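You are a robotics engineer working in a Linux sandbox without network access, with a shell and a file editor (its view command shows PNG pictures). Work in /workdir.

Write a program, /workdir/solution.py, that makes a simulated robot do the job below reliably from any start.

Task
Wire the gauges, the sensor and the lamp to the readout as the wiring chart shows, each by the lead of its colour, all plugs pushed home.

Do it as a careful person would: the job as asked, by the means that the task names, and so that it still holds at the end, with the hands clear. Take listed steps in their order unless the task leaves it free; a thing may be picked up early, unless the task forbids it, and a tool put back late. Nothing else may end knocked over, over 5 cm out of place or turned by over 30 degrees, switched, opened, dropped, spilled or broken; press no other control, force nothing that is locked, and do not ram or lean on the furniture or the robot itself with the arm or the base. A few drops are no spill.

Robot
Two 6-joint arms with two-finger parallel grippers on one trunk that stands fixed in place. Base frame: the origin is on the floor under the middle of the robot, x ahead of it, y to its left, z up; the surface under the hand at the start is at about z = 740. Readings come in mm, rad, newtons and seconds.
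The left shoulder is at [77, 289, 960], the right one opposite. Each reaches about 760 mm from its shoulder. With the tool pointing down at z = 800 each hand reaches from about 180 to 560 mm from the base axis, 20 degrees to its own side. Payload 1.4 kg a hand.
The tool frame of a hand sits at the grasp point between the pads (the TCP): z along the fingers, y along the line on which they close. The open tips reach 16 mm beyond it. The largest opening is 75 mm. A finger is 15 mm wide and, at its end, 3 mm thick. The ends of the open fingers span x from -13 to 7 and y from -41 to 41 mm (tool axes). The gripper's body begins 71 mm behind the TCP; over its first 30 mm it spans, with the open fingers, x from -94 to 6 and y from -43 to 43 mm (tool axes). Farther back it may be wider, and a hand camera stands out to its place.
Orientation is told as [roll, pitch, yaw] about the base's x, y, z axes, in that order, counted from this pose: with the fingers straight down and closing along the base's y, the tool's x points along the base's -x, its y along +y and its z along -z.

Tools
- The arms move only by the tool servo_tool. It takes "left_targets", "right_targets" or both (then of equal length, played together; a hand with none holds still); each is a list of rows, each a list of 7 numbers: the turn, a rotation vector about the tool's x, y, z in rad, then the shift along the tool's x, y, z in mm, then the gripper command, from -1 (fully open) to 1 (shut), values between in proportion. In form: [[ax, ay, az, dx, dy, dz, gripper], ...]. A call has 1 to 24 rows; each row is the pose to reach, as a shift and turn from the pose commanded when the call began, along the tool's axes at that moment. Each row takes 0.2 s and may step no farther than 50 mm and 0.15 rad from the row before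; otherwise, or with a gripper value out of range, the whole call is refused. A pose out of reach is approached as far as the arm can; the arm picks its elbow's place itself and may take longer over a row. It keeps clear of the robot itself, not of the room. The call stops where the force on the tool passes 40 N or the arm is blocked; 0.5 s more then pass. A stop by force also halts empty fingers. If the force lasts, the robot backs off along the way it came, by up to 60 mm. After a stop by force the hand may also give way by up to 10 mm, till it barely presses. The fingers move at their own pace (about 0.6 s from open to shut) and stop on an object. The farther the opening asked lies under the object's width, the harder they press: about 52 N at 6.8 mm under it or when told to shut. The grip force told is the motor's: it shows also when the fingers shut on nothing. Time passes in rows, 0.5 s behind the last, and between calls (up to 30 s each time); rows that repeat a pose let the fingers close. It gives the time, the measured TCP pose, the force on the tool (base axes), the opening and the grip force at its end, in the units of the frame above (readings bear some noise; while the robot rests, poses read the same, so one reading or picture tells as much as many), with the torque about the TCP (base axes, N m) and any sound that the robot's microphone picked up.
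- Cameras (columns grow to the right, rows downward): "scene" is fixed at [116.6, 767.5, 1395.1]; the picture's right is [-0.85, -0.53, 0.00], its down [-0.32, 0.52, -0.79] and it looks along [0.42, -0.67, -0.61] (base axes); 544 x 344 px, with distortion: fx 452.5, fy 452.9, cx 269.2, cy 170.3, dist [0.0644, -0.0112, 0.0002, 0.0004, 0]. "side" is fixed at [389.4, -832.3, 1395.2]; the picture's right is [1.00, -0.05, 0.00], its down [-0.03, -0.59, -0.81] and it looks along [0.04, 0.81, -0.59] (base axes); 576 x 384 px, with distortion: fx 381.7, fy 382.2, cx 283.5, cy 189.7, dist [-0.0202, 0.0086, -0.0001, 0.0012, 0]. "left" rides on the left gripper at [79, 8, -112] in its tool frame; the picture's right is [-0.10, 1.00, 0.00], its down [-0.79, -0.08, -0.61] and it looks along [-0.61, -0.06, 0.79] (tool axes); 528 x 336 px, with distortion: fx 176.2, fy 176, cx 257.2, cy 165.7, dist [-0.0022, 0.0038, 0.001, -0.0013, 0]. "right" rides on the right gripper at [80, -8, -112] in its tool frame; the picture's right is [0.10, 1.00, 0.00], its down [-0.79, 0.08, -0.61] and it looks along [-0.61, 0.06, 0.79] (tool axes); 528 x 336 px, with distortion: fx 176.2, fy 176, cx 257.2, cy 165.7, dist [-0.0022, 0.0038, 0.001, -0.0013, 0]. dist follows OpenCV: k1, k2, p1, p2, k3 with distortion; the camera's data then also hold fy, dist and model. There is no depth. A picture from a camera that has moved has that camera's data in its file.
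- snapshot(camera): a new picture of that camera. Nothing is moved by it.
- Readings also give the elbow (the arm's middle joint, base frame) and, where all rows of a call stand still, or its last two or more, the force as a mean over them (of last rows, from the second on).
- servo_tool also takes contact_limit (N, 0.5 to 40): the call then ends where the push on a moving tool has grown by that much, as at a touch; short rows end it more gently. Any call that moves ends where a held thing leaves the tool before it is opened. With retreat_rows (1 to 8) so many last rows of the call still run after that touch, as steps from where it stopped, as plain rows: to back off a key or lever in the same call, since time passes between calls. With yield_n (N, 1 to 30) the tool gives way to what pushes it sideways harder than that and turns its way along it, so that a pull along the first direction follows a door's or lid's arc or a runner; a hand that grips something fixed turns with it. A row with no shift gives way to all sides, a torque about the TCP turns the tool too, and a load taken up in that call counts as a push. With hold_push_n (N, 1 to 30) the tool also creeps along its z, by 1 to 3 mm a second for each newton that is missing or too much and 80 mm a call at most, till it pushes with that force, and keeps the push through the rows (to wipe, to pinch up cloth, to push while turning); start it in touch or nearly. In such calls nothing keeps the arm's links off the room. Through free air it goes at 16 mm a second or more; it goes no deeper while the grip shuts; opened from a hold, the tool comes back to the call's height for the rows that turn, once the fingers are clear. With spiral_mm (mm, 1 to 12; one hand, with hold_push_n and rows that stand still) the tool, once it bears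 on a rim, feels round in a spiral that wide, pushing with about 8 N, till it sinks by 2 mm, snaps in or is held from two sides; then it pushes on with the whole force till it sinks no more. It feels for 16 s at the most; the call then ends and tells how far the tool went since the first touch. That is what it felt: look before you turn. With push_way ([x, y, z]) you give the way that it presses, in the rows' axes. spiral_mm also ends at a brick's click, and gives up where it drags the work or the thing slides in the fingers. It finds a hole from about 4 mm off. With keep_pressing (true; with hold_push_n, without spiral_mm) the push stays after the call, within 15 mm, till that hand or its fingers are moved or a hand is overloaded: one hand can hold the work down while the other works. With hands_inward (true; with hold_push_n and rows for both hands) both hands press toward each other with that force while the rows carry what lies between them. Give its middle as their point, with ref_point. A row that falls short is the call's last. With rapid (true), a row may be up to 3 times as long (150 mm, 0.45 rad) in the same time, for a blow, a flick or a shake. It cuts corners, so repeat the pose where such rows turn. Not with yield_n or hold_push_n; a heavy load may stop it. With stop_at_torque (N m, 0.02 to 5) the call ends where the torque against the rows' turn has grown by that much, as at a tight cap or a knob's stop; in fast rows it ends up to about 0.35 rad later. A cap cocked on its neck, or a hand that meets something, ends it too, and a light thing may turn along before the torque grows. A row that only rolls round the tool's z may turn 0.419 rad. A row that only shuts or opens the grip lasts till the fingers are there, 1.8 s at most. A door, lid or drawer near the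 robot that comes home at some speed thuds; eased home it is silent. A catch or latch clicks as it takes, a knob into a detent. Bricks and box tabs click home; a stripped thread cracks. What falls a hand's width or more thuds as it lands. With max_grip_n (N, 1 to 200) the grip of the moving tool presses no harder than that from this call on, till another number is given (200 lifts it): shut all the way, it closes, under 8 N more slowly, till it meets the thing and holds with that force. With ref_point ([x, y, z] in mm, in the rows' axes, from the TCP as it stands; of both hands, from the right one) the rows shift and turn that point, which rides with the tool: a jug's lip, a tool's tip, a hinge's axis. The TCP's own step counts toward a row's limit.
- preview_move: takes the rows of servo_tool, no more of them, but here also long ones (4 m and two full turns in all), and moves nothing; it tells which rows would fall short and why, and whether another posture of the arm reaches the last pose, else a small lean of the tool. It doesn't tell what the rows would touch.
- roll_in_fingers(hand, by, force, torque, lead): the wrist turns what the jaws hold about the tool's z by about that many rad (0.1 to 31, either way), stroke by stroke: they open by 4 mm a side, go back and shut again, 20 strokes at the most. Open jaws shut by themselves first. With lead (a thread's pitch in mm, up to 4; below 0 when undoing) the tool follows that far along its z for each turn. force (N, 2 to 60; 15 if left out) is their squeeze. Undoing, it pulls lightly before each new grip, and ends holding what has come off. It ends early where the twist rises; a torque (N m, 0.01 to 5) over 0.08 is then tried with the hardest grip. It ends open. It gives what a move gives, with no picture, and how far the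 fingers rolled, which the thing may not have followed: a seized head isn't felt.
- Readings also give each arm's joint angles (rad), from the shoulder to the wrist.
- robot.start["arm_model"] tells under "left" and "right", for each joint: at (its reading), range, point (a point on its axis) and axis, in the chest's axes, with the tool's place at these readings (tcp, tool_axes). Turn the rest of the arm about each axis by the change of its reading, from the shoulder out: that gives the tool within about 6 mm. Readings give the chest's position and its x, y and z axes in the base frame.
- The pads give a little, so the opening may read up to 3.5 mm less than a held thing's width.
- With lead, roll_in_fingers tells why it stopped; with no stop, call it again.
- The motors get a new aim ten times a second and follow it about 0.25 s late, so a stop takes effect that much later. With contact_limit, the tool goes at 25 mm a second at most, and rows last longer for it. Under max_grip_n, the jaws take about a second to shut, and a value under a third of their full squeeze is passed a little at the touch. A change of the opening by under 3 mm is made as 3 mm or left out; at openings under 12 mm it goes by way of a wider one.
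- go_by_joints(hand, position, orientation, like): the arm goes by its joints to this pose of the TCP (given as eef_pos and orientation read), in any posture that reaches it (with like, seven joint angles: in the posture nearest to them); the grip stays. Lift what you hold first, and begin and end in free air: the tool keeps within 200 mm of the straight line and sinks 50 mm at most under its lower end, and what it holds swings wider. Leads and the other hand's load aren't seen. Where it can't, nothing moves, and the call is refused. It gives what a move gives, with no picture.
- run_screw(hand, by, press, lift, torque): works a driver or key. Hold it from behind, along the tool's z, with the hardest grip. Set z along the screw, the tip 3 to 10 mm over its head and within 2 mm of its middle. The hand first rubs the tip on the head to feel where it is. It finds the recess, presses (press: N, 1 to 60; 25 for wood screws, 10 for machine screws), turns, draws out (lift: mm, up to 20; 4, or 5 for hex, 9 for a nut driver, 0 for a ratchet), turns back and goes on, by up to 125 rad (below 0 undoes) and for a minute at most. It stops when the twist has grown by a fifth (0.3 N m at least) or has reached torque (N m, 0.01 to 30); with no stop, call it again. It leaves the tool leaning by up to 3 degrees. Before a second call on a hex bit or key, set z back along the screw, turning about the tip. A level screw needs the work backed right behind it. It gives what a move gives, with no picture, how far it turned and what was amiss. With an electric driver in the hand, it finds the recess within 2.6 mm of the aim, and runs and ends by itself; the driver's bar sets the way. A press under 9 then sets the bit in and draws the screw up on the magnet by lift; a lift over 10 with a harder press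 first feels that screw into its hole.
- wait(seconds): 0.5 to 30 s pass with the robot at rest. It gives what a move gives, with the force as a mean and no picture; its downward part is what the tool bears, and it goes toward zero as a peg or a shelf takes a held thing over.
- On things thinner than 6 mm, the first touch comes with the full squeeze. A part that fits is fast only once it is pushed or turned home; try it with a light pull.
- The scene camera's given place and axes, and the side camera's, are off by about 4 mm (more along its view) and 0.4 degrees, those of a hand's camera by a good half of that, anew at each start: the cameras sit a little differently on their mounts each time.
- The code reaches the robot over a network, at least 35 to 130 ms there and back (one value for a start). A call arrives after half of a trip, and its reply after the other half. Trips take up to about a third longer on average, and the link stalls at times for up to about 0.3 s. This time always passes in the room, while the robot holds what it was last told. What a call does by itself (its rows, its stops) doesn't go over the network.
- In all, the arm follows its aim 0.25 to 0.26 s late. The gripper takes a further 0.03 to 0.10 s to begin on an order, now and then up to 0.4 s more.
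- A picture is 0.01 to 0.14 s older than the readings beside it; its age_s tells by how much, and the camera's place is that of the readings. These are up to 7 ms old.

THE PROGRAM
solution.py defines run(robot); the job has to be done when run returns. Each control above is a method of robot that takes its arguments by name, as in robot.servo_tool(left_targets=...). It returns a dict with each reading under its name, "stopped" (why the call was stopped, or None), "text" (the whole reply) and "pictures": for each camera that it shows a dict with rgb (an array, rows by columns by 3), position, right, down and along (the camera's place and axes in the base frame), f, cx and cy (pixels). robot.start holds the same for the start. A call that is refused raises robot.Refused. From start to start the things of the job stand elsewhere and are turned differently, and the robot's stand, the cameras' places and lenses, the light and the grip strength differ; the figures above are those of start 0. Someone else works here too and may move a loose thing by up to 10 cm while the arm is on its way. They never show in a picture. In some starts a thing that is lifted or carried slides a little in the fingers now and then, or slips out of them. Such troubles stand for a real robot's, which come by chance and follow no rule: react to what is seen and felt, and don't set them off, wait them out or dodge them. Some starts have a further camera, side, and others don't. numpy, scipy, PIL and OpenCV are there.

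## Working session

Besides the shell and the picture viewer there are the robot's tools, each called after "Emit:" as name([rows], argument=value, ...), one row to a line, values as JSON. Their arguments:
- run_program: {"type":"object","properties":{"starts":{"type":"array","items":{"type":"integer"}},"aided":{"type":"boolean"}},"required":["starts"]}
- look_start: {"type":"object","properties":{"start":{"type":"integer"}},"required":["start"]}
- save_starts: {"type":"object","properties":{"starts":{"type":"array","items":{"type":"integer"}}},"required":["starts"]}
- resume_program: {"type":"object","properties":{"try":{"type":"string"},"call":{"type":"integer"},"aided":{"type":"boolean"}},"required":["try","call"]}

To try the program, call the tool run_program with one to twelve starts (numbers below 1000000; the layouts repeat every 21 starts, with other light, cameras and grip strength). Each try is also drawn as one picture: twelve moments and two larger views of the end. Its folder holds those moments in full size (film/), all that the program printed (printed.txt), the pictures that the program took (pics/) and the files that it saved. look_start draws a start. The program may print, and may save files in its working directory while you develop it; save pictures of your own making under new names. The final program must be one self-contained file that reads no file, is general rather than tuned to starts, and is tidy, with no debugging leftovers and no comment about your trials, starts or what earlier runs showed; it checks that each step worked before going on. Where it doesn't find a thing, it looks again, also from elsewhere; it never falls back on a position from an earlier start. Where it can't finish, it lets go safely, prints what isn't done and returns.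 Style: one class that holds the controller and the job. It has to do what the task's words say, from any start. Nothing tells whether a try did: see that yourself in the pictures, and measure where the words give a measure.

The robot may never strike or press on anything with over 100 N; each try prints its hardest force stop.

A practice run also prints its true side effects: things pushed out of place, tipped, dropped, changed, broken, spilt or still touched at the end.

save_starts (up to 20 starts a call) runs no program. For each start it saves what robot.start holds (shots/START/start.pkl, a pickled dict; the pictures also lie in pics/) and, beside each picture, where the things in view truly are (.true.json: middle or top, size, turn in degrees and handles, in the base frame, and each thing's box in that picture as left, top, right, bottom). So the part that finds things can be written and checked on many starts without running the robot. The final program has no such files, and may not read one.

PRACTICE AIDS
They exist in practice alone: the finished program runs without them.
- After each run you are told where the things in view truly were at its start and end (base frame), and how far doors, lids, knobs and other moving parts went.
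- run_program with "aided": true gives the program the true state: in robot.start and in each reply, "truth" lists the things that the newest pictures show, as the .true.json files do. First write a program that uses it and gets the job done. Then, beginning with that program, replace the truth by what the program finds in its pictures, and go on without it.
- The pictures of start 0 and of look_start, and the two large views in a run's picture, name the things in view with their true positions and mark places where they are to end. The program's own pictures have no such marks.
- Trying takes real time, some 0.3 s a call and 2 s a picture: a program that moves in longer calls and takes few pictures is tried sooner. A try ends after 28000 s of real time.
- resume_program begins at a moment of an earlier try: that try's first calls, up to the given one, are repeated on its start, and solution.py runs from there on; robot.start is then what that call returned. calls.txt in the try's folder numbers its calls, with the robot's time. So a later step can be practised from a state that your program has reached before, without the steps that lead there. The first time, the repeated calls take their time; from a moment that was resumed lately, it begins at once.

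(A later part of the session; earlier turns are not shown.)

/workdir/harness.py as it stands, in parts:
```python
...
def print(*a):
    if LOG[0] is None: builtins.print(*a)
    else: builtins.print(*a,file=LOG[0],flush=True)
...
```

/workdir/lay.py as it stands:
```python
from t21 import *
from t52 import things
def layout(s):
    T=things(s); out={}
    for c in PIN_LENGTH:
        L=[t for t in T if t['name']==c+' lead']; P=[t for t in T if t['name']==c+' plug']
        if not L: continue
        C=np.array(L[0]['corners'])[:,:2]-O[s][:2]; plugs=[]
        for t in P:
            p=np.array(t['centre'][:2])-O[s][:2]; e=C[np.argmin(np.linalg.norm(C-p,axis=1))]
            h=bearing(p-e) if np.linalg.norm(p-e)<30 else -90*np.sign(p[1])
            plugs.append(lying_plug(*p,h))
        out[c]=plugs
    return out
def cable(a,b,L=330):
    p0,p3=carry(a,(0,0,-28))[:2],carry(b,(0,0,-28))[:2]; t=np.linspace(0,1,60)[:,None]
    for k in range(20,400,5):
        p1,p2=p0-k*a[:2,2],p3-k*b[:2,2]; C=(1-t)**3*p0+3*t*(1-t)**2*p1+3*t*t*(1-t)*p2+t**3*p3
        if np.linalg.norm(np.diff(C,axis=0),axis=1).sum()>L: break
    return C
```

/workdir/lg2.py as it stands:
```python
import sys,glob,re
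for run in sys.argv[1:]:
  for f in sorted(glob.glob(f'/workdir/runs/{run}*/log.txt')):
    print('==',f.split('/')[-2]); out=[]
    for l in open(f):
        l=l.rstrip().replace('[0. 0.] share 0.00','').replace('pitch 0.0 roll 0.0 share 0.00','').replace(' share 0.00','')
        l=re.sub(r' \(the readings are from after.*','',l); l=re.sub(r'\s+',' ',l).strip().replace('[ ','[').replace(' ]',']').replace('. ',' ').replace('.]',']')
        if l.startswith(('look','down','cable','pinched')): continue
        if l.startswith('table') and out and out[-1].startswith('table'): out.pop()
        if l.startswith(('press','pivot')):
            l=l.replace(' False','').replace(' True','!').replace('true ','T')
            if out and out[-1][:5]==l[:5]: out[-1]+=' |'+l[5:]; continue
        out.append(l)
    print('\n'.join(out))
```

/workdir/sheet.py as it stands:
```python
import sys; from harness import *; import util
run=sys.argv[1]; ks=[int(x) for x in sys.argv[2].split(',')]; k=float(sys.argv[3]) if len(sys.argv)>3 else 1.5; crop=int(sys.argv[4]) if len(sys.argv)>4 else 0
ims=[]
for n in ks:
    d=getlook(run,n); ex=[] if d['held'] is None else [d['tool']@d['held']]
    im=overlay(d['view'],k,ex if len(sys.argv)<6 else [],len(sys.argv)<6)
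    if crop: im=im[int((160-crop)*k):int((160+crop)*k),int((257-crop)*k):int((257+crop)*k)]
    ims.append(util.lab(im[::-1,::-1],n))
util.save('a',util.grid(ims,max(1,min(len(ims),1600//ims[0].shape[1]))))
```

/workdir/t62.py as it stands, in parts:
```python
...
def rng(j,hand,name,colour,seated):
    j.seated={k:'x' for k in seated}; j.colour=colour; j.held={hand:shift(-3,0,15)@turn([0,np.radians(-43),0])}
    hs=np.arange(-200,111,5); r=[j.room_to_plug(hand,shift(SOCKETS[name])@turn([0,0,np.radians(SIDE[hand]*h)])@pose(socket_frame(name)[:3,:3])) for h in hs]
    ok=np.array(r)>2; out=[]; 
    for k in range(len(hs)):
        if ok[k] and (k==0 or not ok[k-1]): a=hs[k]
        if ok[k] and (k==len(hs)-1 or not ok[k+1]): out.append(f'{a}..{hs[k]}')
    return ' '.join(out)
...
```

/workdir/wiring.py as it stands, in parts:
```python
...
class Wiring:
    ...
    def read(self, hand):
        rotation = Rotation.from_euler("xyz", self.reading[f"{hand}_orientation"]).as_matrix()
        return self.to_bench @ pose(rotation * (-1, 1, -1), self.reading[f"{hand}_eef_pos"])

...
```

```bash
cd /workdir && python lg2.py 035 | grep -vE "^(check|grip|MARK|WATCH|press)" | cut -c1-150 | head -230; ls runs/035_start10 | head -30
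```

```text
== 035_start10
survey 3 0.62 [139 303] h-57;
PICK [139 303] h-57 (40, 0) t 13.8
held 7 True w 15.1 [-2.8 17.2] a-51 T-e [-0.7 4.4 -5.7] tilt 90/88
landing [90 340]
socket micrometer heading -0 lean 0
lined True [-2.4 15.8] a-50 T-e [1.5 6.7 3.5] tilt 90/90
SOUND 48 heard: snap
DONE micrometer t 71.0
survey 10 0.92 [90 241] h36;
PICK [90 241] h36 (47, 0) t 75.5
held 14 True w 15.3 [-2.4 18] a-43 T-e [0.3 1.3 3.4] tilt 90/89
socket 3 heading 60 lean 0
lined True [-1.4 13.7] a-43 T-e [-3.6 0.8 2.2] tilt 1/0
SOUND 95 heard: snap
DONE 3 t 128.8
survey 17 0.97 [-26 216] h-57; 0.95 [38 265] h-60;
PICK [38 265] h-60 (40, 0) t 133.7
held 21 True w 15.3 [-3.8 17.7] a-50 T-e [-0.3 4.6 -4] tilt 91/89
landing [90 475]
socket height gauge heading -0 lean 0
lined True [-4.1 17.4] a-54 T-e [-0.2 6.4 1.7] tilt 88/89
SOUND 145 heard: snap
DONE height gauge t 197.0
survey 24 0.97 [80 261] h84;
PICK [80 261] h84 (25, 0) t 200.9
held 28 True w 15.1 [-4.9 15.9] a-65 T-e [-0.5 -3.5 5.3] tilt 91/90
REST [70 395] h48
PICK [70 395] h48 (47, 0) t 227.5
Trying again: the yellow plug is not where it was.
survey 31 0.90 [65 319] h75;
PICK [65 319] h75 (47, 0) t 235.5
held 35 True w 15.3 [-3.4 18] a-44 T-e [1 -3.7 4.2] tilt 90/88
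socket 2 heading 65 lean 0
lined True [-3.4 15.4] a-42 T-e [-4.4 0 2.1] tilt 2/0
SOUND 216 heard: snap
DONE 2 t 288.4
survey 38
survey 39 0.90 [248 -351] h114; 0.88 [320 -322] h123;
PINCH [320 -322] h123 at [340 -352] h100 (44, -118)
held 41 w 2.7
REST [95 -245] h87
landing [130 -500]
survey 43 0.91 [54 -255] h-108; 0.82 [92 -413] h-114;
PICK [92 -413] h-114 (25, 0) t 344.4
held 47 True w 15.1 [-6.9 14.5] a-64 T-e [-1.1 -1.9 -8.3] tilt 81/87
REST [220 -345] h-28
landing [130 -500]
PICK [220 -345] h-28 (40, 0) t 379.2
held 52 True w 15.1 [-3.4 17.2] a-52 T-e [-0.4 3.9 -7.6] tilt 90/88
landing [110 -420]
socket sensor heading -0 lean 0
lined True [-0.3 13.4] a-53 T-e [1 4 2] tilt 87/89
SOUND 318 heard: snap
DONE sensor t 435.6
survey 55 0.91 [77 -251] h6;
PICK [77 -251] h6 (47, 0) t 439.6
held 59 True w 15.1 [-4.7 17.5] a-42 T-e [0 4.1 0] tilt 88/89
socket TRIG heading -70 lean 0
lined True [-1.7 13.3] a-41 T-e [4.8 3 2.4] tilt 4/0
socket TRIG heading -70 lean 0
lined True [-2.1 13] a-39 T-e [6 3.5 2.4] tilt 2/0
Trying again: the black plug did not go home.
REST [120 -370] h-50
PICK [120 -370] h-50 (47, 0) t 576.3
Trying again: the black plug is not where it was.
survey 66 0.85 [104 -306] h24;
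PICK [104 -306] h24 (47, 0) t 583.8
held 70 False w 21.1 [0.1 19.1] a-42 T-e [0.3 4.7 1.7] tilt 90/90
REST [120 -420] h-70
PICK [120 -420] h-70 (47, 0) t 614.8
Trying again: the black plug is not where it was.
survey 73 0.62 [129 -300] h12;
PICK [129 -300] h12 (47, 0) t 623.1
held 77 False w 21.1 [-1.6 18.8] a-42 T-e [0 4 0.7] tilt 89/89
REST [95 -320] h-74
PICK [95 -320] h-74 (47, 0) t 655.0
Trying again: the black plug is not where it was.
PICK [94 -324] h-24 (47, 0) t 657.5
held 83 False w 20.6 [-1 19.5] a-43 T-e [0.7 4.9 -2.4] tilt 85/85
REST [220 -345] h-28
PICK [220 -345] h-28 (47, 0) t 684.8
held 88 False w 21.0 [-1.2 18.9] a-43 T-e [0.2 5.7 -3.3] tilt 87/87
REST [95 -270] h-52
PICK [95 -270] h-52 (47, 0) t 711.8
held 93 False w 20.3 [-0.9 20] a-43 T-e [0.8 5.5 -2.2] tilt 87/86
REST [145 -395] h-66
PICK [145 -395] h-66 (47, 0) t 737.8
Trying again: the black plug is not where it was.
survey 96 0.96 [56 -362] h102;
survey 97 0.96 [187 -364] h81; 0.67 [56 -361] h102;
PICK [187 -364] h81 (15, 0) t 751.4
held 101 True w 15.1 [-7.8 14] a-76 T-e [1.4 -2.3 4.7] tilt 90/89
REST [195 -345] h-29
landing [90 -500]
PICK [195 -345] h-29 (40, 0) t 785.7
held 106 True w 15.0 [-5.5 16] a-50 T-e [0.8 6.6 -4.7] tilt 88/86
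landing [90 -325]
socket ring gauge heading -0 lean 0
lined True [-2.9 13.2] a-58 T-e [1.8 4.8 2.2] tilt 88/90
SOUND 630 heard: snap
DONE ring gauge t 844.2
survey 109 0.96 [81 -292] h-66;
PICK [81 -292] h-66 (47, 0) t 848.9
held 113 False w 20.3 [-1.7 19.6] a-43 T-e [-2.2 4.1 -7.3] tilt 92/86
REST [120 -320] h-58
PICK [120 -320] h-58 (47, 0) t 876.6
held 118 True w 15.1 [-4.3 17.3] a-42 T-e [0.5 5.6 -4.5] tilt 86/87
socket 1 heading 155 lean 0
lined True [-2.5 15.2] a-41 T-e [0.5 -5.4 2.2] tilt 0/0
SOUND 700 heard: snap
DONE 1 t 930.1
survey 121 0.97 [-34 -202] h93; 0.87 [48 -196] h87;
PICK [48 -196] h87 (40, 0) t 938.9
held 125 True w 15.0 [-4.1 16.5] a-51 T-e [0.9 -3.7 4.2] tilt 90/89
landing [90 -500]
socket lamp heading -0 lean 0
lined True [-4.5 16.2] a-55 T-e [0.5 5.8 1.4] tilt 89/90
SOUND 749 heard: snap
DONE lamp t 1003.9
survey 128 0.87 [186 -399] h-21;
PICK [186 -399] h-21 (47, 0) t 1008.2
held 132 True w 15.1 [-3.4 17.1] a-43 T-e [0.4 4.8 -1.4] tilt 90/89
socket OUT heading -80 lean 0
lined True [-1.5 14.2] a-45 T-e [3.5 3.3 1.8] tilt 1/0
SOUND 795 heard: snap
DONE OUT t 1064.7
Not done: no plug is in at TRIG.
== 035_start9
survey 3 0.93 [62 260] h-99;
PICK [62 260] h-99 (35, 0) t 15.5
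held 7 True w 15.0 [-5 17.5] a-56 T-e [-1 -0.2 -1.7] tilt 90/89
landing [70 340]
socket micrometer heading -0 lean 0
lined True [-5.3 16.8] a-57 T-e [0.5 0.5 -0.7] tilt 88/90
SOUND 51 heard: snap
DONE micrometer t 82.9
survey 10 0.95 [22 276] h66;
PICK [22 276] h66 (25, 0) t 87.2
held 14 True w 15.0 [-6.8 17] a-65 T-e [0 -1.9 -1.8] tilt 91/89
REST [70 195] h15
PICK [70 195] h15 (47, 0) t 114.6
Trying again: there is no room round the red plug.
PICK [82 198] h28 (25, 0) t 118.1
held 20 True w 15.0 [-6 16.2] a-65 T-e [-0.1 0.1 -2.1] tilt 88/89
REST [95 270] h44
PICK [95 270] h44 (47, 0) t 142.8
held 25 True w 15.0 [-3.2 17.9] a-44 T-e [0.4 -1.3 -2.5] tilt 90/89
socket 3 heading 60 lean 0
lined True [-1.9 14.1] a-43 T-e [2 -0.3 2.1] tilt 1/0
SOUND 139 heard: snap
DONE 3 t 192.4
survey 28 0.97 [-33 277] h-117; 0.96 [27 234] h-123;
PICK [-33 277] h-117 (5, 0) t 197.3
STOP 160 stopped in row 1 (left hand): the force on the tool passed its limit at 40 N
held 32 True w 15.0 [-8.7 12.2] a-85 T-e [0.8 -0.4 1.5] tilt 90/90
REST [70 295] h4
landing [90 500]
PICK [70 295] h4 (40, 0) t 237.8
held 37 True w 15.0 [-2.4 16.1] a-49 T-e [-0.1 -0.4 0.3] tilt 90/88
landing [90 475]
socket height gauge heading -0 lean 0
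lined True [-2.9 15.3] a-54 T-e [0 1.7 -0.3] tilt 88/89
socket height gauge heading -0 lean 0
lined True [-2.7 15.7] a-54 T-e [0.1 -0.1 -0.7] tilt 89/90
SOUND 290 heard: snap
DONE height gauge t 365.7
survey 42 0.92 [86 409] h51;
PICK [86 409] h51 (47, 0) t 369.6
held 46 True w 15.0 [-3.6 17.8] a-45 T-e [1.8 -1.8 -0.8] tilt 90/88
socket 2 heading 75 lean 0
lined True [-2.5 15.4] a-44 T-e [-0.6 -0.2 2.7] tilt 1/0
SOUND 336 heard: snap
DONE 2 t 421.6
survey 49
survey 50 0.88 [378 -260] h60; 0.65 [305 -231] h54;
PICK [378 -260] h60 (45, -25) t 434.9
held 54 True w 15.0 [-2.3 16.1] a-46 T-e [0.9 0.7 2.6] tilt 90/88
REST [220 -320] h1
landing [110 -490]
PICK [220 -320] h1 (40, 0) t 473.8
held 59 True w 15.0 [-5.5 16.9] a-50 T-e [-0.8 -0.5 -2.4] tilt 83/83
landing [110 -460]
socket sensor heading -0 lean 0
lined True [-5.2 15.3] a-48 T-e [0.7 -2 0.5] tilt 90/90
SOUND 413 heard: snap
DONE sensor t 531.6
survey 62 0.79 [113 -132] h174;
PINCH [113 -132] h174 at [78 -150] h30 (20, 0)
held 64 w 2.4
REST [195 -395] h-54
SOUND 435 heard: pop
survey 66 0.90 [126 -139] h84; 0.63 [216 -433] h-78;
PICK [216 -433] h-78 (25, 0) t 568.6
held 70 False w 20.4 [-5.5 18.9] a-65 T-e [-1.4 -0.2 -4.5] tilt 89/89
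REST [220 -345] h-17
PICK [220 -345] h-17 (47, 0) t 597.3
held 75 True w 15.0 [-6.5 16.7] a-44 T-e [1.1 -1.6 8] tilt 64/81
socket TRIG heading -65 lean 0
lined True [-12.5 18.4] a-41 T-e [3.5 -0.2 3.3] tilt 14/1
socket TRIG heading -45 lean 0
lined True [-12.9 18.6] a-41 T-e [4.2 -0.1 3.2] tilt 14/1
Trying again: the black plug did not go home.
REST [45 -170] h29
PICK [45 -170] h29 (47, 0) t 762.7
held 84 True w 15.0 [-4.8 17.7] a-44 T-e [-0.5 0.5 -1.3] tilt 82/82
REST [95 -420] h-91
PICK [95 -420] h-91 (47, 0) t 791.5
held 89 False w 20.7 [-1.3 18] a-51 T-e [-1 1.1 -2.8] tilt 97/82
REST [220 -395] h-39
PICK [220 -395] h-39 (47, 0) t 815.7
held 94 False w 21.0 [-1.2 18.9] a-43 T-e [-0.5 -0.5 -3.4] tilt 90/90
REST [120 -345] h-63
PICK [120 -345] h-63 (47, 0) t 842.6
Trying again: the black plug is not where it was.
survey 97 0.86 [56 -187] h138; 0.78 [81 -382] h-81;
PICK [81 -382] h-81 (47, 0) t 850.1
held 101 True w 15.3 [-4.5 18.8] a-43 T-e [-0.7 3.3 7.6] tilt 76/90
socket TRIG heading -65 lean 0
lined True [-12.2 19.7] a-39 T-e [2.7 0.8 3.2] tilt 10/0
socket TRIG heading -45 lean 0
lined True [-12.9 20.4] a-38 T-e [2.5 0.5 3.4] tilt 8/0
SOUND 895 heard: snap
DONE TRIG t 1020.8
survey 106 0.93 [82 -319] h81;
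PICK [82 -319] h81 (40, 0) t 1025.1
held 110 True w 15.0 [-2.2 18.7] a-49 T-e [-1.2 -1.9 -1.6] tilt 90/90
landing [110 -385]
socket ring gauge heading -0 lean 0
lined True [-3.3 16.3] a-52 T-e [2.1 -1.6 1.5] tilt 90/90
calls.txt
film
film.png
log.txt
look_001.pkl
look_002.pkl
look_003.pkl
look_004.pkl
look_005.pkl
look_006.pkl
look_007.pkl
look_008.pkl
look_009.pkl
look_010.pkl
look_011.pkl
look_012.pkl
look_013.pkl
look_014.pkl
look_015.pkl
look_016.pkl
look_017.pkl
look_018.pkl
look_019.pkl
look_020.pkl
look_021.pkl
look_022.pkl
look_023.pkl
look_024.pkl
look_025.pkl
look_026.pkl
```

View /workdir/start0/pics/000_side.png

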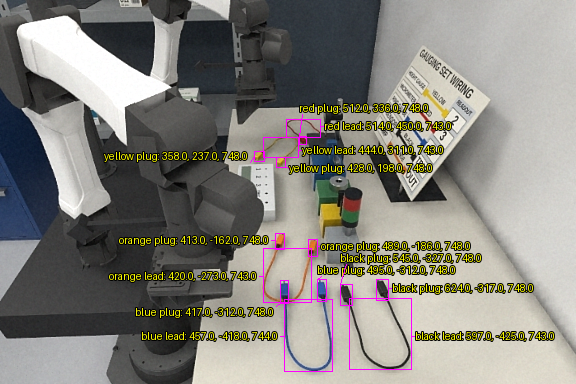

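```bash
cd /workdir && grep -n "bend" src_033/*.py | head -20; sed -n '/^def bend_of/,/^def /p' src_033/20_plugs.py | head -40; for d in runs/03[0-5]* runs/00[1-9]*; do echo $d $(stat -c %y $d/calls.txt | cut -c12-19) $(ls -tr --time-style=+%T -l $d | sed -n 2p | awk '{print $6}') $(tail -1 $d/calls.txt | cut -c1-50); done | tail -42; nproc
```

```text
src_033/00_head.py:19:FLEX = 0.11                                     # the links bend by this share of what the joints give
src_033/00_head.py:205:def bend_of(plug, others):
src_033/20_plugs.py:80:    cable = max(shown(tint, np.c_[droop * steps, (slant + bend * steps) * steps, -28 - steps])
src_033/20_plugs.py:81:                for droop, slant, bend in product((0, 0.15), np.linspace(-0.4, 0.4, 9), (-0.012, 0, 0.012)))
src_033/30_job.py:413:            ahead, bend = carry(plug, [(0, 0, 50), (0, 0, -150)])
src_033/30_job.py:419:                    + max(0, TABLE[0] + 20 - bend[0]) + 3 * max(0, 45 - self.spare_lead(tool, held)))
src_033/30_job.py:443:        A lead keeps its bend.  It is first taken by the plug from which it bends outward, so that
src_033/30_job.py:449:        inward = [self.tether is None and SIDE[hand] * bend_of(plug, spots + self.loose) < 0
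runs/030_start0 00:00:00 00:00:00 216 243.4 s servo_tool
runs/030_start2 00:00:00 00:00:00 165 195.8 s servo_tool
runs/031_start1 00:00:00 00:00:00 932 1528.9 s servo_tool
runs/031_start9 00:00:00 00:00:00 1466 1903.1 s servo_tool
runs/032_start0 00:00:00 00:00:00 92 125.3 s servo_tool
runs/032_start9 00:00:00 00:00:00 71 91.2 s servo_tool
runs/033_start19 00:00:00 00:00:00 193 343.9 s servo_tool
runs/033_start7 00:00:00 00:00:00 202 354.8 s servo_tool
runs/034_start10 00:00:00 00:00:00 2 2.1 s snapshot
runs/034_start9 00:00:00 00:00:00 2 2.1 s snapshot
runs/035_start10 00:00:00 00:00:00 801 1069.1 s servo_tool
runs/035_start9 00:00:00 00:00:00 953 1100.8 s servo_tool
runs/003_start0 00:00:00 00:00:00 30 20.1 s preview_move
runs/004_start0 00:00:00 00:00:00 9 10.0 s servo_tool
runs/005_start0 00:00:00 00:00:00 46 57.2 s snapshot
runs/006_start0 00:00:00 00:00:00 5 7.2 s snapshot
runs/007_start0 00:00:00 00:00:00 30 33.3 s snapshot
runs/008_start0 00:00:00 00:00:00 41 40.9 s snapshot
runs/009_start0 00:00:00 00:00:00 43 44.6 s snapshot
2
```

```bash
cd /workdir && cat mock.py; cat t62.py; tail -12 runs/035_start9/printed.txt | cut -c1-300
```

```text
"""Kinematic dry run of the planning, no physics or pictures."""
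import sys,time
from lay import *
import wiring
class Mock(Wiring):
    def __init__(s,n,seed):
        st=pickle.load(open(f'shots/{n}/start.pkl','rb')); s.dice=np.random.default_rng(seed); s.n=n
        s.to_bench=shift(-O[n][0],-O[n][1],-740)
        chest=s.to_bench@pose(np.transpose(st["chest axes"]),st["chest position"])
        s.chain={h:Chain.of(st['arm_model'][h],chest) for h in HANDS}
        s.q={h:np.array(st[f'{h}_joint angles'])[JOINTS] for h in HANDS}
        s.z={h:s.dice.standard_normal(18)*(seed>0)*np.r_[np.ones(12),np.ones(6)*.3] for h in HANDS}
        s.aim={h:s.read(h) for h in HANDS}; s.opening=dict.fromkeys(HANDS,75.); s.held=dict.fromkeys(HANDS); s.seated={}
        s.maps={c:np.zeros(MAP_SHAPE,np.float32) for c in PIN_LENGTH}; s.charted=np.ones(MAP_SHAPE,bool)
        s.tether=None; s.loose=[]; s.rests=[]; s.heard=set(); s.L=layout(n); s.log=[]; s.rows=0; s.w=15.5; s.robot=s; s.low=99
        for c,P in s.L.items():
            if len(P)==1: P.append(P[0]@shift(0,-75,0))
            s.draw(c)
    def draw(s,c):
        s.maps[c][:]=0
        if len(s.L[c])==2: cv2.polylines(s.maps[c],[map_places(cable(*s.L[c])).round().astype(np.int32)],False,1.,2)
        for p in s.L[c]: cv2.line(s.maps[c],*map_places(carry(p,[(0,0,12),(0,0,-12)])).astype(int).tolist(),1.,6)
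    def wait(s,**k): return None
    def angles(s,h): return s.q[h]
    def read(s,h): return s.chain[h].links(s.q[h])[0]
    def width(s,h): return s.w
    def error(s,h,q): return s.error_causes(h,q)@s.z[h],None
    def look(s,h): pass
    def servo(s,h,poses,pressing=False,**k):
        for p in poses:
            q=s.chain[h].solve(p,s.q[h]); s.rows+=1
            if q is None: s.log.append('UNREACH'); s.aim[h]=s.read(h); return False
            if np.abs(q-s.q[h]).max()>.5: s.log.append('JUMP%.1f'%np.abs(q-s.q[h]).max())
            s.q[h]=q; c=s.clearance(h,q,s.opening[h] or 16)
            if c<-2: s.log.append('HIT%.0f@%s'%(c,inspect.stack(0)[2].function+str(inspect.stack(0)[2].lineno)))
        s.aim[h]=s.read(h); return True
    def survey(s,hand,first):
        for x,y,z,hh,t in np.roll(VIEWPOINTS,-first,0):
            goal=tool_pose((x,SIDE[hand]*y,z),SIDE[hand]*hh,t)
            if s.room(hand,[goal],30)<5: s.log.append(f'noview{x},{y}'); continue
            s.opening[hand]=30; s.travel(hand,goal); s.loose=list(s.L[s.colour]); s.draw(s.colour); yield
    def pick(s,hand,plug,way):
        s.log.append('pick%d/%d'%way); s.opening[hand]=opening_for(way); tool=s.grasp_pose(plug,*way)
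        s.travel(hand,shift(0,0,HOVER)@tool); s.glide(hand,tool); s.opening[hand]=0; s.w=15.5; s.lift(hand,inverse(tool)@plug)
        if s.dice.random()<FORCE and not s.rests: s.log.append('(bad)'); return False
        return True
    def pinch(s,hand,plug,spot,way):
        s.log.append('PINCH%d/%d,d%.0f'%(*way,apart(plug,spot))); s.opening[hand]=opening_for(way); tool=s.grasp_pose(spot,*way)
        s.travel(hand,shift(0,0,HOVER)@tool); s.glide(hand,tool); s.opening[hand]=0; s.w=4
        ahead=lying_plug(*tool[:2,3],heading_of(tool)-180*(abs(way[1])>90)); s.lift(hand,inverse(tool)@ahead@shift(0,0,np.clip(apart(plug,spot),30,130))); return False
    def hoist(s,hand,place):
        super().hoist(hand,place); t=s.where(hand); b=t[:2,3]-80*(t@s.held[hand])[:2,2]; sd=SIDE[hand]
        b=b+(-10,-sd*60)+s.dice.normal(0,20,2); s.B=lying_plug(*b,sd*s.dice.uniform(20,88))
        if VERB: s.log.append('B'+lie(s.B))
    def put_down(s,hand):
        super().put_down(hand); p=s.rests[-1]; s.log.append('rest(%d,%d,h%d)'%(*p[:2,3],heading_of(p))); s.L[s.colour]=[p]+([s.B] if s.tether is None else [])
    def line_up(s,hand,socket):
        s.glide(hand,s.pin_goal(hand,socket,(0,0,-14))); return True
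    def seat(s,hand,socket):
        s.glide(hand,s.pin_goal(hand,socket,(0,0,PIN_LENGTH[s.colour]))); s.L[s.colour]=[s.B] if s.tether is None else []; s.draw(s.colour); s.log.append(f'[{s.target[:4]}]'); return True
VERB=False; FORCE=float(sys.argv[3]) if len(sys.argv)>3 else 0
if __name__=='__main__':
  for n in eval(sys.argv[1]):
    for seed in eval(sys.argv[2]):
        m=Mock(n,seed); wiring.print=lambda t: m.log.append('<'+t.replace('Trying again: ','')+'>'); t0=time.time(); m.wire()
        out=[]
        for l in m.log:
            if not out or out[-1]!=l: out.append(l)
        builtins.print(n,seed,'%.0fs'%(time.time()-t0),m.rows,' '.join(out).replace('pick40/0 ','').replace('pick47/0 ','').replace('<All plugs are home.>','OK'),flush=True)
from lay import *
def rng(j,hand,name,colour,seated):
    j.seated={k:'x' for k in seated}; j.colour=colour; j.held={hand:shift(-3,0,15)@turn([0,np.radians(-43),0])}
    hs=np.arange(-200,111,5); r=[j.room_to_plug(hand,shift(SOCKETS[name])@turn([0,0,np.radians(SIDE[hand]*h)])@pose(socket_frame(name)[:3,:3])) for h in hs]
    ok=np.array(r)>2; out=[]; 
    for k in range(len(hs)):
        if ok[k] and (k==0 or not ok[k-1]): a=hs[k]
        if ok[k] and (k==len(hs)-1 or not ok[k+1]): out.append(f'{a}..{hs[k]}')
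    return ' '.join(out)
D=list(DEVICE_SOCKETS)
for n in (0,1,3,6,9,12,16,18,19):
    j=job(n); print(n,O[n][:2].round())
    print('   L2:',rng(j,'left','2','red',D),'| L3 after 2:',rng(j,'left','3','red',D+['2']),'| L3 after 2,T:',rng(j,'left','3','red',D+['2','TRIG']),'| L2 after 3:',rng(j,'left','2','red',D+['3']))
    print('   OUT:',rng(j,'right','OUT','red',D),'| T after OUT:',rng(j,'right','TRIG','red',D+['OUT']),'| T after OUT,3:',rng(j,'right','TRIG','red',D+['OUT','3']),'| OUT after T:',rng(j,'right','OUT','red',D+['TRIG','3']),'| 1:',rng(j,'right','1','red',D+['TRIG','3','2']))
```

```bash
cd /workdir && sed -n 203,214p src_033/00_head.py; sed -n 440,466p src_033/30_job.py; python t62.py 2>&1 | head -30; cat lay.py | head -40
```

```text
def bend_of(plug, others):
    """How far to a plug's left these other parts of its lead lie, in sum."""
    return sum(carry(inverse(plug), other[:3, 3])[1] for other in others)


def squared(held):
    """A plug's pose in the tool frame once the fingers have centred and aligned it."""
    return shift(held[0, 3], 0, held[2, 3]) @ turn([0, np.radians(pin_angle(held)), 0])


    def options(self, hand):
        """What can be done with the loose plugs, the best first, as (ready, action, arguments).

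        A lead keeps its bend.  It is first taken by the plug from which it bends outward, so that
        the other one comes to lie on the open table.
        """
        gaps, marks = self.gaps(0), np.nan_to_num(self.maps[self.colour])
        fit = FOR_DEVICE if self.target in DEVICE_SOCKETS else FOR_READOUT
        leads = [(plug, trace_cable(marks, plug)) for plug in self.loose]
        inward = [self.tether is None and SIDE[hand] * bend_of(plug, spots + self.loose) < 0
                  for plug, spots in leads]
        for wrong in (False, True):
            chosen = [lead for lead, flag in zip(leads, inward) if flag == wrong]
            for ways, (plug, _) in product((fit, FROM_BEHIND, FROM_AHEAD), chosen):
                way = self.plan_grasp(hand, plug, ways)
                if way:
                    yield ways is fit and not wrong, self.pick, (plug, way)
            for margin, (plug, spots) in product((10, 2), chosen):
                for spot in spots:
                    way = (at_places(gaps, spot[:3, 3]) > 12
                           and self.plan_grasp(hand, spot, CABLE_WAYS, margin))
                    if way:
                        yield False, self.pinch, (plug, spot, way)
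                        break

    def fetch(self, hand, failures):
        """Take a loose plug from behind, or else lay it better; tells which was done.
0 [352.  30.]
   L2: -165..-115 50..50 60..95 | L3 after 2: -165..-120 | L3 after 2,T: -165..-165 | L2 after 3: -165..-165 50..50 60..95
   OUT: -165..-120 70..90 | T after OUT: -170..-125 | T after OUT,3: -170..-165 | OUT after T: -165..-165 70..90 | 1: -175..-155
1 [ 352. -120.]
   L2: -175..-145 50..75 | L3 after 2: -175..-155 | L3 after 2,T: -175..-165 | L2 after 3: -175..-165 50..75
   OUT: -150..-80 70..110 | T after OUT: -155..-90 | T after OUT,3:  | OUT after T: 70..110 | 1: -165..-120
3 [405. -70.]
   L2: -165..-140 55..85 | L3 after 2: -170..-145 | L3 after 2,T: -170..-165 | L2 after 3: -165..-165 55..85
   OUT: -150..-100 70..105 | T after OUT: -155..-110 | T after OUT,3:  | OUT after T: 70..105 | 1: -165..-135
6 [407. -18.]
   L2: -160..-125 55..90 | L3 after 2: -165..-135 | L3 after 2,T: -165..-165 | L2 after 3: 55..90
   OUT: -155..-110 70..100 | T after OUT: -160..-120 | T after OUT,3:  | OUT after T: 70..100 | 1: -165..-145
9 [302.  30.]
   L2: -170..-110 50..50 60..90 | L3 after 2: -170..-120 | L3 after 2,T: -170..-165 | L2 after 3: -170..-165 50..50 60..90
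   OUT: -170..-115 70..90 | T after OUT: -170..-125 | T after OUT,3: -170..-165 | OUT after T: -170..-165 70..90 | 1: -170..-150
12 [352.  80.]
   L2: -160..-100 60..100 | L3 after 2: -165..-110 | L3 after 2,T: -165..-165 | L2 after 3: 60..100
   OUT: -170..-130 55..55 70..85 | T after OUT: -170..-135 | T after OUT,3: -170..-165 | OUT after T: -170..-165 55..55 70..85 | 1: -175..-165
16 [407. -33.]
   L2: -165..-130 55..85 | L3 after 2: -165..-140 | L3 after 2,T: -165..-165 | L2 after 3: -165..-165 55..85
   OUT: -155..-110 70..100 | T after OUT: -155..-115 | T after OUT,3:  | OUT after T: 70..100 | 1: -165..-140
18 [371.  62.]
   L2: -160..-105 60..100 | L3 after 2: -160..-115 | L3 after 2,T:  | L2 after 3: 60..100
   OUT: -165..-125 70..85 | T after OUT: -170..-135 | T after OUT,3: -170..-165 | OUT after T: -165..-165 70..85 | 1: -175..-160
19 [ 304. -124.]
   L2: -180..-145 45..70 | L3 after 2: -180..-155 | L3 after 2,T: -180..-165 | L2 after 3: -180..-165 45..70
   OUT: -155..-70 65..110 | T after OUT: -160..-85 | T after OUT,3:  | OUT after T: 65..110 | 1: -175..-115
from t21 import *
from t52 import things
def layout(s):
    T=things(s); out={}
    for c in PIN_LENGTH:
        L=[t for t in T if t['name']==c+' lead']; P=[t for t in T if t['name']==c+' plug']
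        if not L: continue
        C=np.array(L[0]['corners'])[:,:2]-O[s][:2]; plugs=[]
        for t in P:
            p=np.array(t['centre'][:2])-O[s][:2]; e=C[np.argmin(np.linalg.norm(C-p,axis=1))]
            h=bearing(p-e) if np.linalg.norm(p-e)<30 else -90*np.sign(p[1])
            plugs.append(lying_plug(*p,h))
        out[c]=plugs
    return out
def cable(a,b,L=330):
    p0,p3=carry(a,(0,0,-28))[:2],carry(b,(0,0,-28))[:2]; t=np.linspace(0,1,60)[:,None]
    for k in range(20,400,5):
        p1,p2=p0-k*a[:2,2],p3-k*b[:2,2]; C=(1-t)**3*p0+3*t*(1-t)**2*p1+3*t*t*(1-t)*p2+t**3*p3
        if np.linalg.norm(np.diff(C,axis=0),axis=1).sum()>L: break
    return C
```

```bash
cd /workdir && python sheet.py 035_start10 10,24,55,109,128,133 1.0 0 x 2>&1 | tail -1; ls runs/035_start10/film | head -20
```

```text
00_0s.png
01_36s.png
02_85s.png
03_123s.png
04_177s.png
05_247s.png
06_387s.png
07_533s.png
08_661s.png
09_774s.png
10_955s.png
11_1069s.png
```

View /workdir/v/a.png

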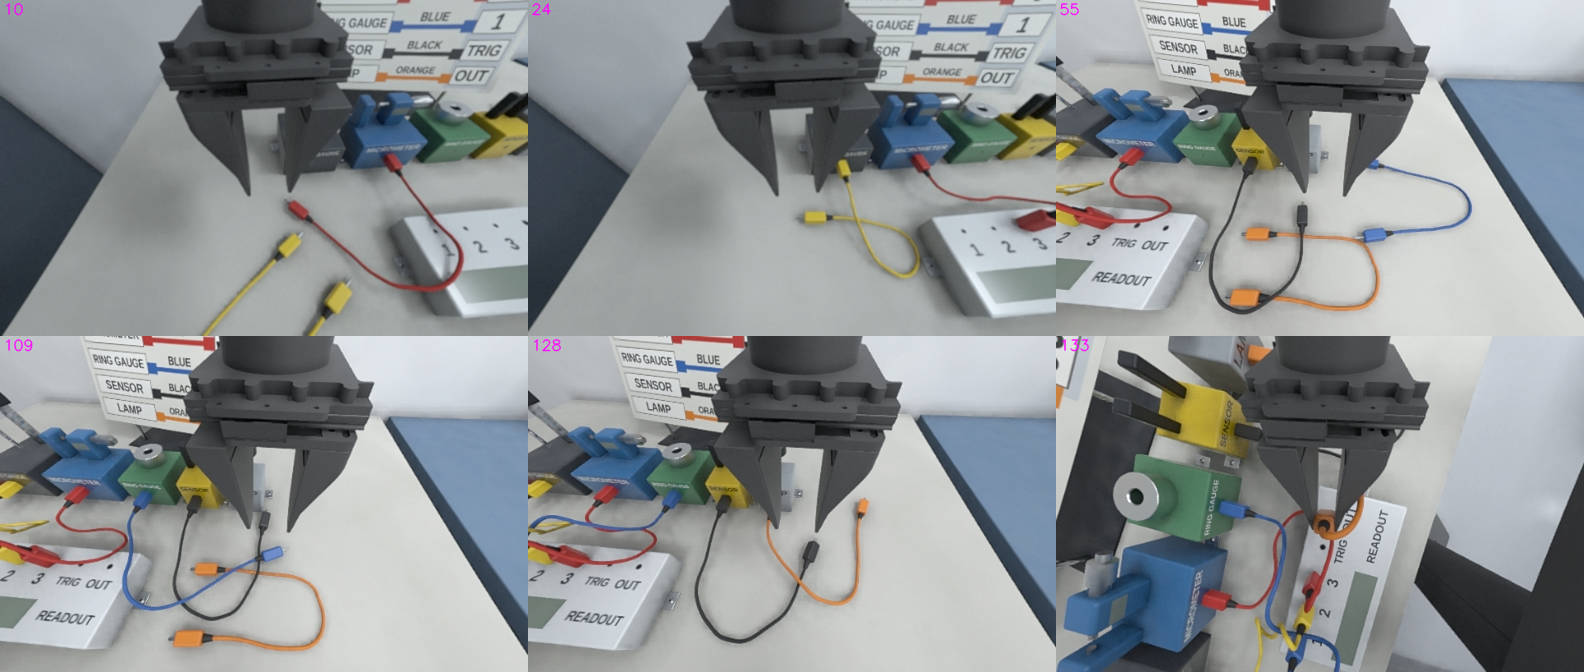

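```bash
cd /workdir && python sheet.py 035_start10 60,61,62,63 2.6 150 x 2>&1 | tail -1; python lg2.py 035_start10 | sed -n '/socket TRIG/,/did not go home/p' | grep -v "^check" | cut -c1-420 | head -24
```

```text
socket TRIG heading -70 lean 0
press 6 [-0.7 8.8 5.2] F [-1 -1 -8] T[3 12 2] 4
lined True [-1.7 13.3] a-41 T-e [4.8 3 2.4] tilt 4/0
press 6 [-0.2 0.7 -0.3] F [-1 0 -8] T[5 4 1] 4 | 6 [3.7 1.3 -0.3] F [-1 -1 -8] T[8 4 1] 4 | 6 [-2.8 0 2.1] F [-0 -0 -7] T[2 3 4] 4 | 10 [-2.5 0.5 4.1] F [-2 1 -12] T[3 3 6] 3 | 14 [-2.3 -0 4.9] F [-1 -0 -16] T[2 3 7] 4 | 18 [-2.1 0.2 5.6] F [-0 -1 -19] T[2 3 8] 4 | 22 [-2.5 -0.1 6.2] F [2 1 -21] T[3 3 8] 4 | 26 [-0.9 -0.1 5.8] F [-1 -0 -26] T[3 3 8] 3 | 30 [-0.9 -2 6.7] F [1 1 -30] T[3 3 8] 3 | 6 [-2.5 0.1 5.8] F [-2
MARK TRIG_held388 call 388 t 519.8 look 61
socket TRIG heading -70 lean 0
press 6 [-0.9 9 0] F [-1 -0 -7] T[5 12 1] 2
lined True [-2.1 13] a-39 T-e [6 3.5 2.4] tilt 2/0
press 6 [-1.4 0.1 2.6] F [-2 -1 -8] T[4 4 4] 1 | 10 [-3.5 0.6 4.6] F [2 0 -9] T[4 4 6] 0 | 14 [-3 0.5 5.4] F [-1 1 -12] T[4 4 7] 0 | 18 [-1.8 0.4 6.1] F [1 0 -16] T[4 4 8] 1 | 22 [-0.7 0 6.2] F [0 -0 -21] T[4 4 8] 1 | 26 [-1.1 0.2 6.3] F [1 -0 -24] T[4 4 8] 1 | 30 [0.7 -2.6 7] F [-0 1 -29] T[4 4 8] 1 | 6 [-1.7 0.3 6] F [-2 -0 -9] T[3 3 7] 1 | -5 [3.3 0.7 -7.5] F [-0 -1 0] T[9 4 -5] 3
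Trying again: the black plug did not go home.
```

View /workdir/v/a.png

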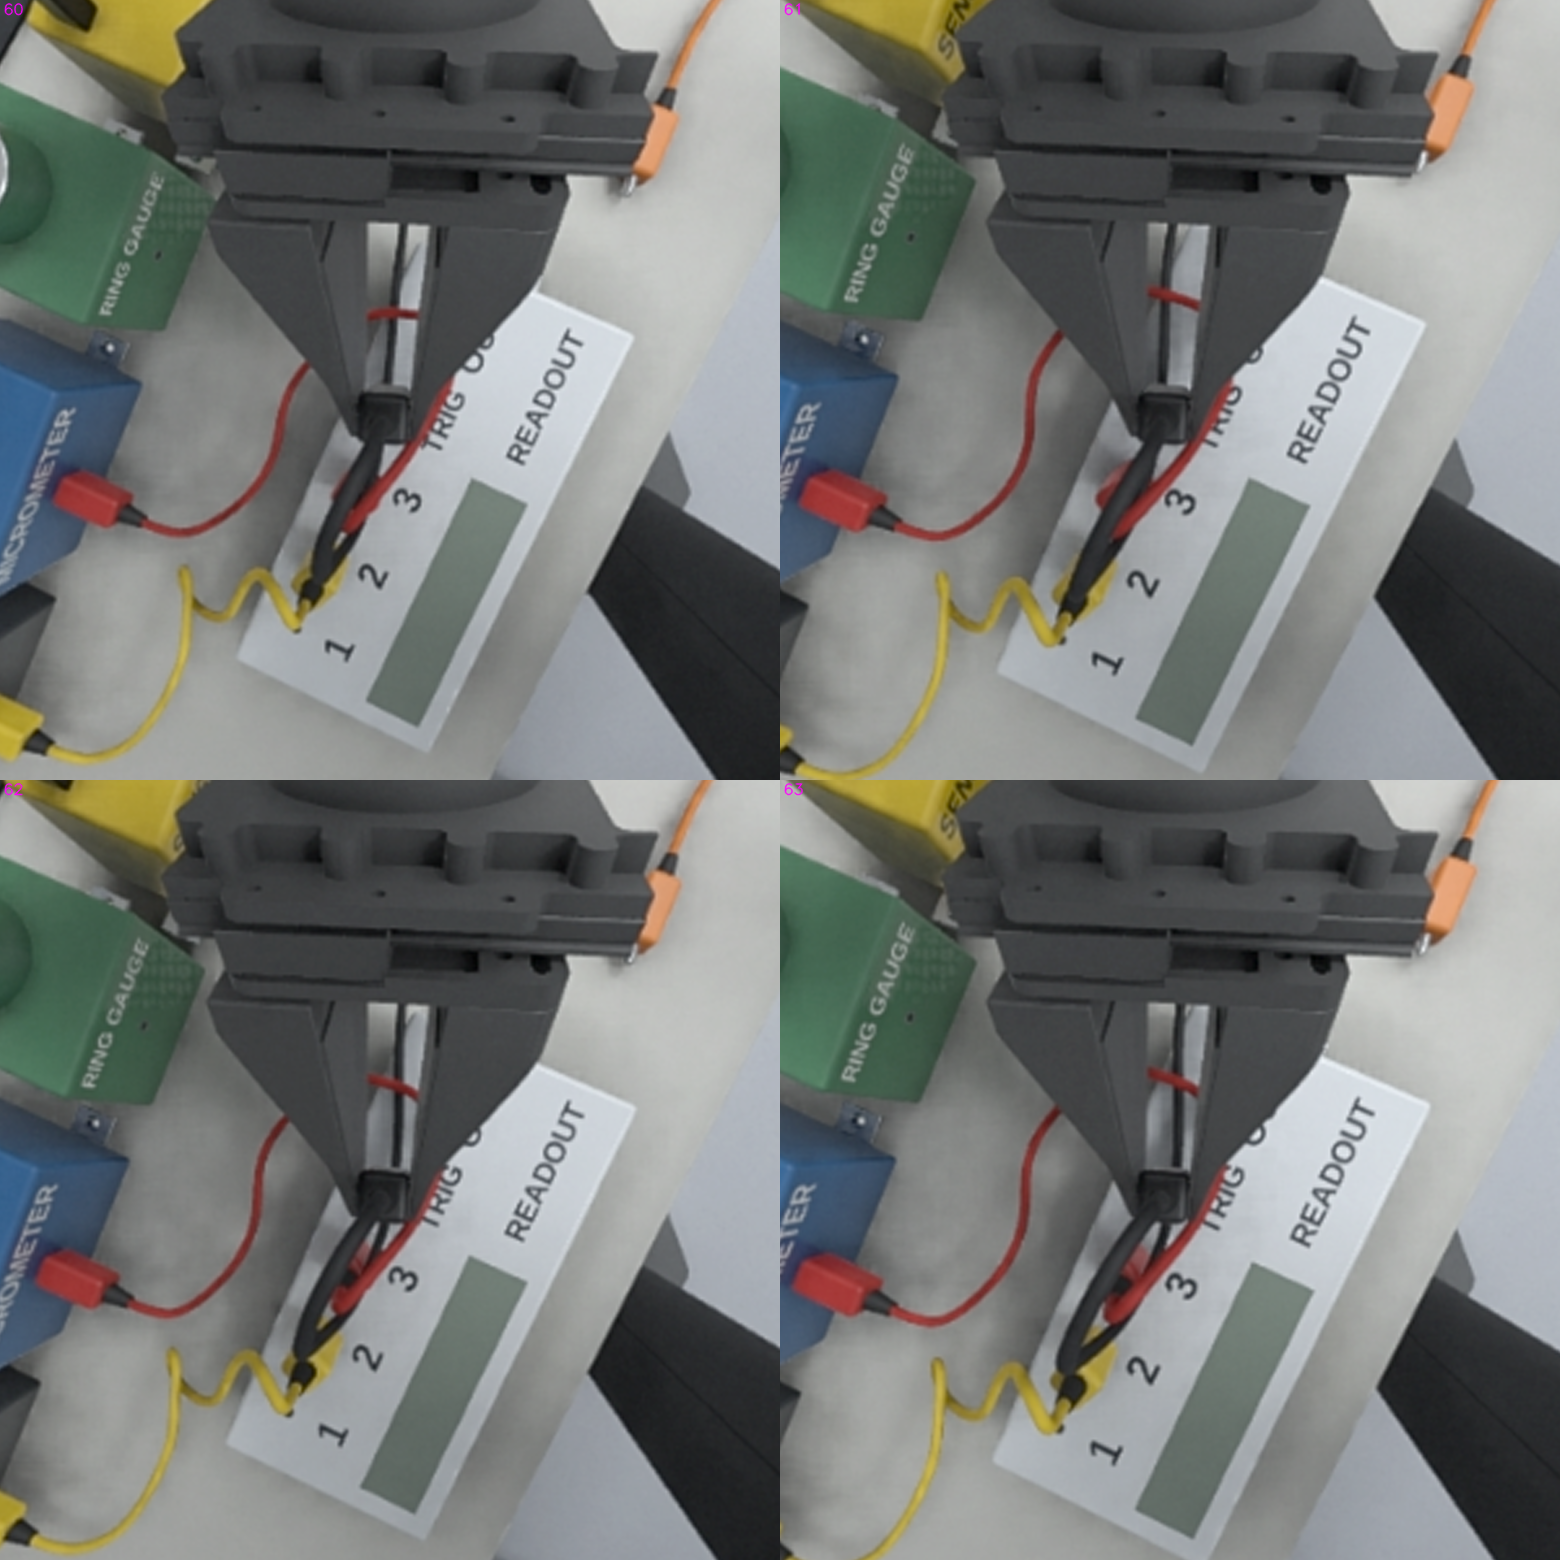

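```bash
cd /workdir && for f in runs/0*/log.txt; do grep -n -B3 -A2 "heard.*pop" $f | grep -vE "look|check" | cut -c1-120 | sed "s|^|${f:5:12} |"; done | head -60; grep -h -o "heard: [a-z, ]*" runs/*/log.txt | sort | uniq -c
cat > t64.py <<'E'
exec(open('t62.py').read().split('D=list')[0])
D=list(DEVICE_SOCKETS)
for n in (0,1,3,6,9,12,16,18,19):
    j=job(n); print(n,O[n][:2].round(),'3:',rng(j,'left','3','red',D),'| T after 3,2:',rng(j,'right','TRIG','black',D+['2','3']))
E
python t64.py
```

```text
026_start0/l 47-  press -9 [1.8 3.1 5.1] F [ 0. -1.  8.] False true [0. 0. 9.] 91
026_start0/l 48-  press -12 [3.  3.1 2.5] F [-1.  0.  8.] False true [0. 0. 7.] 91
026_start0/l 49-  press -15 [ 4.7  2.5 -0.8] F [-5. -1. 10.] False true [1. 0. 6.] 91
026_start0/l 50:   SOUND 59 heard: pop
026_start0/l 51-  press -18 [ 15.8   2.3 -20.8] F [-12.   0.   4.] False true [ 10.   0. -15.] 89
026_start0/l --
026_start0/l 63-  press -9 [2.1 1.8 5.8] F [-3.  1.  6.] False true [ 0.  0. 10.] 90
026_start0/l 64-  press -12 [2.6 2.9 4.6] F [-1. -0.  9.] False true [0. 0. 9.] 91
026_start0/l 65-  press -15 [3.8 3.2 1. ] F [-4.  0.  8.] False true [0. 0. 7.] 91
026_start0/l 66:   SOUND 79 heard: pop
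026_start0/l 67-  press -18 [ 16.2   1.3 -20.6] F [-11.   1.   3.] False true [ 11.  -2. -15.] 88
026_start0/l --
026_start0/l 90-  press -9 [1.7 3.  5.4] F [-1.  0.  8.] False true [0. 0. 9.] 90
026_start0/l 91-  press -12 [2.4 3.  3.2] F [-4. -1.  9.] False true [0. 0. 8.] 91
026_start0/l 92-  press -15 [3.5 2.8 0.8] F [-4.  0.  8.] False true [0. 0. 7.] 91
026_start0/l 93:   SOUND 112 heard: pop
026_start0/l 94-  press -18 [ 17.6   0.3 -26.5] F [-12.  -0.   3.] False true [ 12.  -2. -21.] 85
026_start0/l --
026_start0/l 106-  press -6 [0.8 3.2 7.2] F [-3.  1.  2.] False true [0. 0. 9.] 90
026_start0/l 107-  press -9 [1.5 3.  5.4] F [-2.  1.  7.] False true [0. 0. 9.] 91
026_start0/l 108-  press -12 [2.1 3.3 3.6] F [-3. -1.  8.] False true [0. 0. 8.] 91
026_start0/l 109:   SOUND 132 heard: pop
026_start0/l 110-  press -15 [ 25.5  -2.7 -36. ] F [ 1.  0. -1.] False true [ 22.  -6. -35.] 82
026_start12/ 52-  press -6 [1.3 4.9 8.9] F [ 1. -1.  5.] False true [ 0. -2. 10.] 89
026_start12/ 53-  press -9 [2.3 5.  6.4] F [1. 0. 8.] False true [ 0. -1. 10.] 90
026_start12/ 54-  press -12 [2.1 4.7 4.9] F [-2.  1. 11.] False true [ 0. -1.  8.] 90
026_start12/ 55:   SOUND 67 heard: pop
026_start12/ 56-  press -15 [ 17.    1.3 -22.9] F [ 0. -0.  0.] False true [ 14.  -6. -23.] 84
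026_start12/ --
026_start12/ 68-  press -6 [0.4 5.1 8.7] F [ 1. -1.  5.] False true [ 0. -2. 10.] 89
026_start12/ 69-  press -9 [0.9 4.7 7.5] F [-0.  1. 10.] False true [ 0. -1.  9.] 90
026_start12/ 70-  press -12 [2.3 4.9 5.1] F [-3.  0.  8.] False true [ 0. -1.  8.] 90
026_start12/ 71:   SOUND 87 heard: pop
026_start12/ 72-  press -15 [ 22.4  -0.8 -29.5] F [ 0. -0. -0.] False true [ 19.  -8. -30.] 82
026_start12/ --
026_start12/ 95-  press -9 [0.9 6.2 7.6] F [-2. -0.  6.] False true [ 0. -1. 10.] 89
026_start12/ 96-  press -12 [2.  6.1 6. ] F [-2.  1.  8.] False true [ 0. -1. 10.] 90
026_start12/ 97-  press -15 [3.1 6.3 3.2] F [-4. -2.  8.] False true [ 0. -1.  8.] 90
026_start12/ 98:   SOUND 121 heard: pop
026_start12/ 99-  press -18 [ 22.    1.9 -32.6] F [ 1.  0. -0.] False true [ 18.  -5. -33.] 82
026_start12/ --
026_start12/ 112-  press -9 [1.9 5.6 7.5] F [-2.  1.  8.] False true [ 0. -1. 10.] 91
026_start12/ 113-  press -12 [3.3 5.7 4.9] F [-2. -2.  8.] False true [ 0. -1.  8.] 91
026_start12/ 114-  press -15 [4.1 5.9 2.1] F [-5. -2.  9.] False true [ 1. -1.  6.] 91
026_start12/ 115:   SOUND 142 heard: pop
026_start12/ 116-  press -18 [ 27.9  -0.3 -40.6] F [0. 0. 2.] False true [ 23.  -7. -41.] 81
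031_start1/l 64-  press -2 [-3.2  1.6 11.6] F [1. 2. 2.] False true [ 2. -5. 14.] 1
031_start1/l 65-  press -5 [-3.2  1.7 11.4] F [0. 3. 4.] False true [ 2. -5. 14.] 0
031_start1/l 66-  press -10 [-2.9  1.8  9.2] F [0. 3. 8.] False true [ 2. -5. 12.] 0
031_start1/l 67:   SOUND 97 heard: pop
031_start1/l 68-  press -14 [ 16.4  -1.3 -28.4] F [ 0.  0. -0.] False true [ 17.  -8. -27.] 9
031_start1/l --
031_start1/l 107-  press 0 [-3.5 -1.7 11.1] F [-0. -2. -3.] False true [ 2. -5. 15.] 1
031_start1/l 108-  press -2 [-4.5 -0.  11.2] F [ 1. -0.  2.] False true [ 2. -5. 15.] 0
031_start1/l 109-  press -5 [-4.8 -0.1 10.3] F [ 1. -3.  5.] False true [ 2. -5. 14.] 1
031_start1/l 110:   SOUND 174 heard: pop
031_start1/l 111-  press -10 [  5.9  -1.6 -15.5] F [-0. -0.  1.] False true [ 10.  -6. -12.] 6
031_start1/l --
031_start1/l 288-  WATCH 431 height gauge [-12.  -1.  -2.] 63 ['travel', 'survey', 'fetch', 'connect', 'wire_lead']
031_start1/l 290-  survey 82 0.67 [ 321. -259.] h87;
     13 heard: pop
     82 heard: snap
0 [352.  30.] 3: -165..-120 55..85 | T after 3,2: -170..-165 55..85
1 [ 352. -120.] 3: -175..-155 50..70 | T after 3,2: 55..110
3 [405. -70.] 3: -170..-145 55..80 | T after 3,2: 55..100
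6 [407. -18.] 3: -165..-135 55..85 | T after 3,2: 55..95
9 [302.  30.] 3: -170..-120 55..85 | T after 3,2: -170..-165 30..35 50..80
12 [352.  80.] 3: -165..-110 55..95 | T after 3,2: -170..-165 45..80
16 [407. -33.] 3: -165..-140 55..80 | T after 3,2: 55..95
18 [371.  62.] 3: -160..-115 55..95 | T after 3,2: -170..-165 50..80
19 [ 304. -124.] 3: -180..-155 40..65 | T after 3,2: 55..110
```

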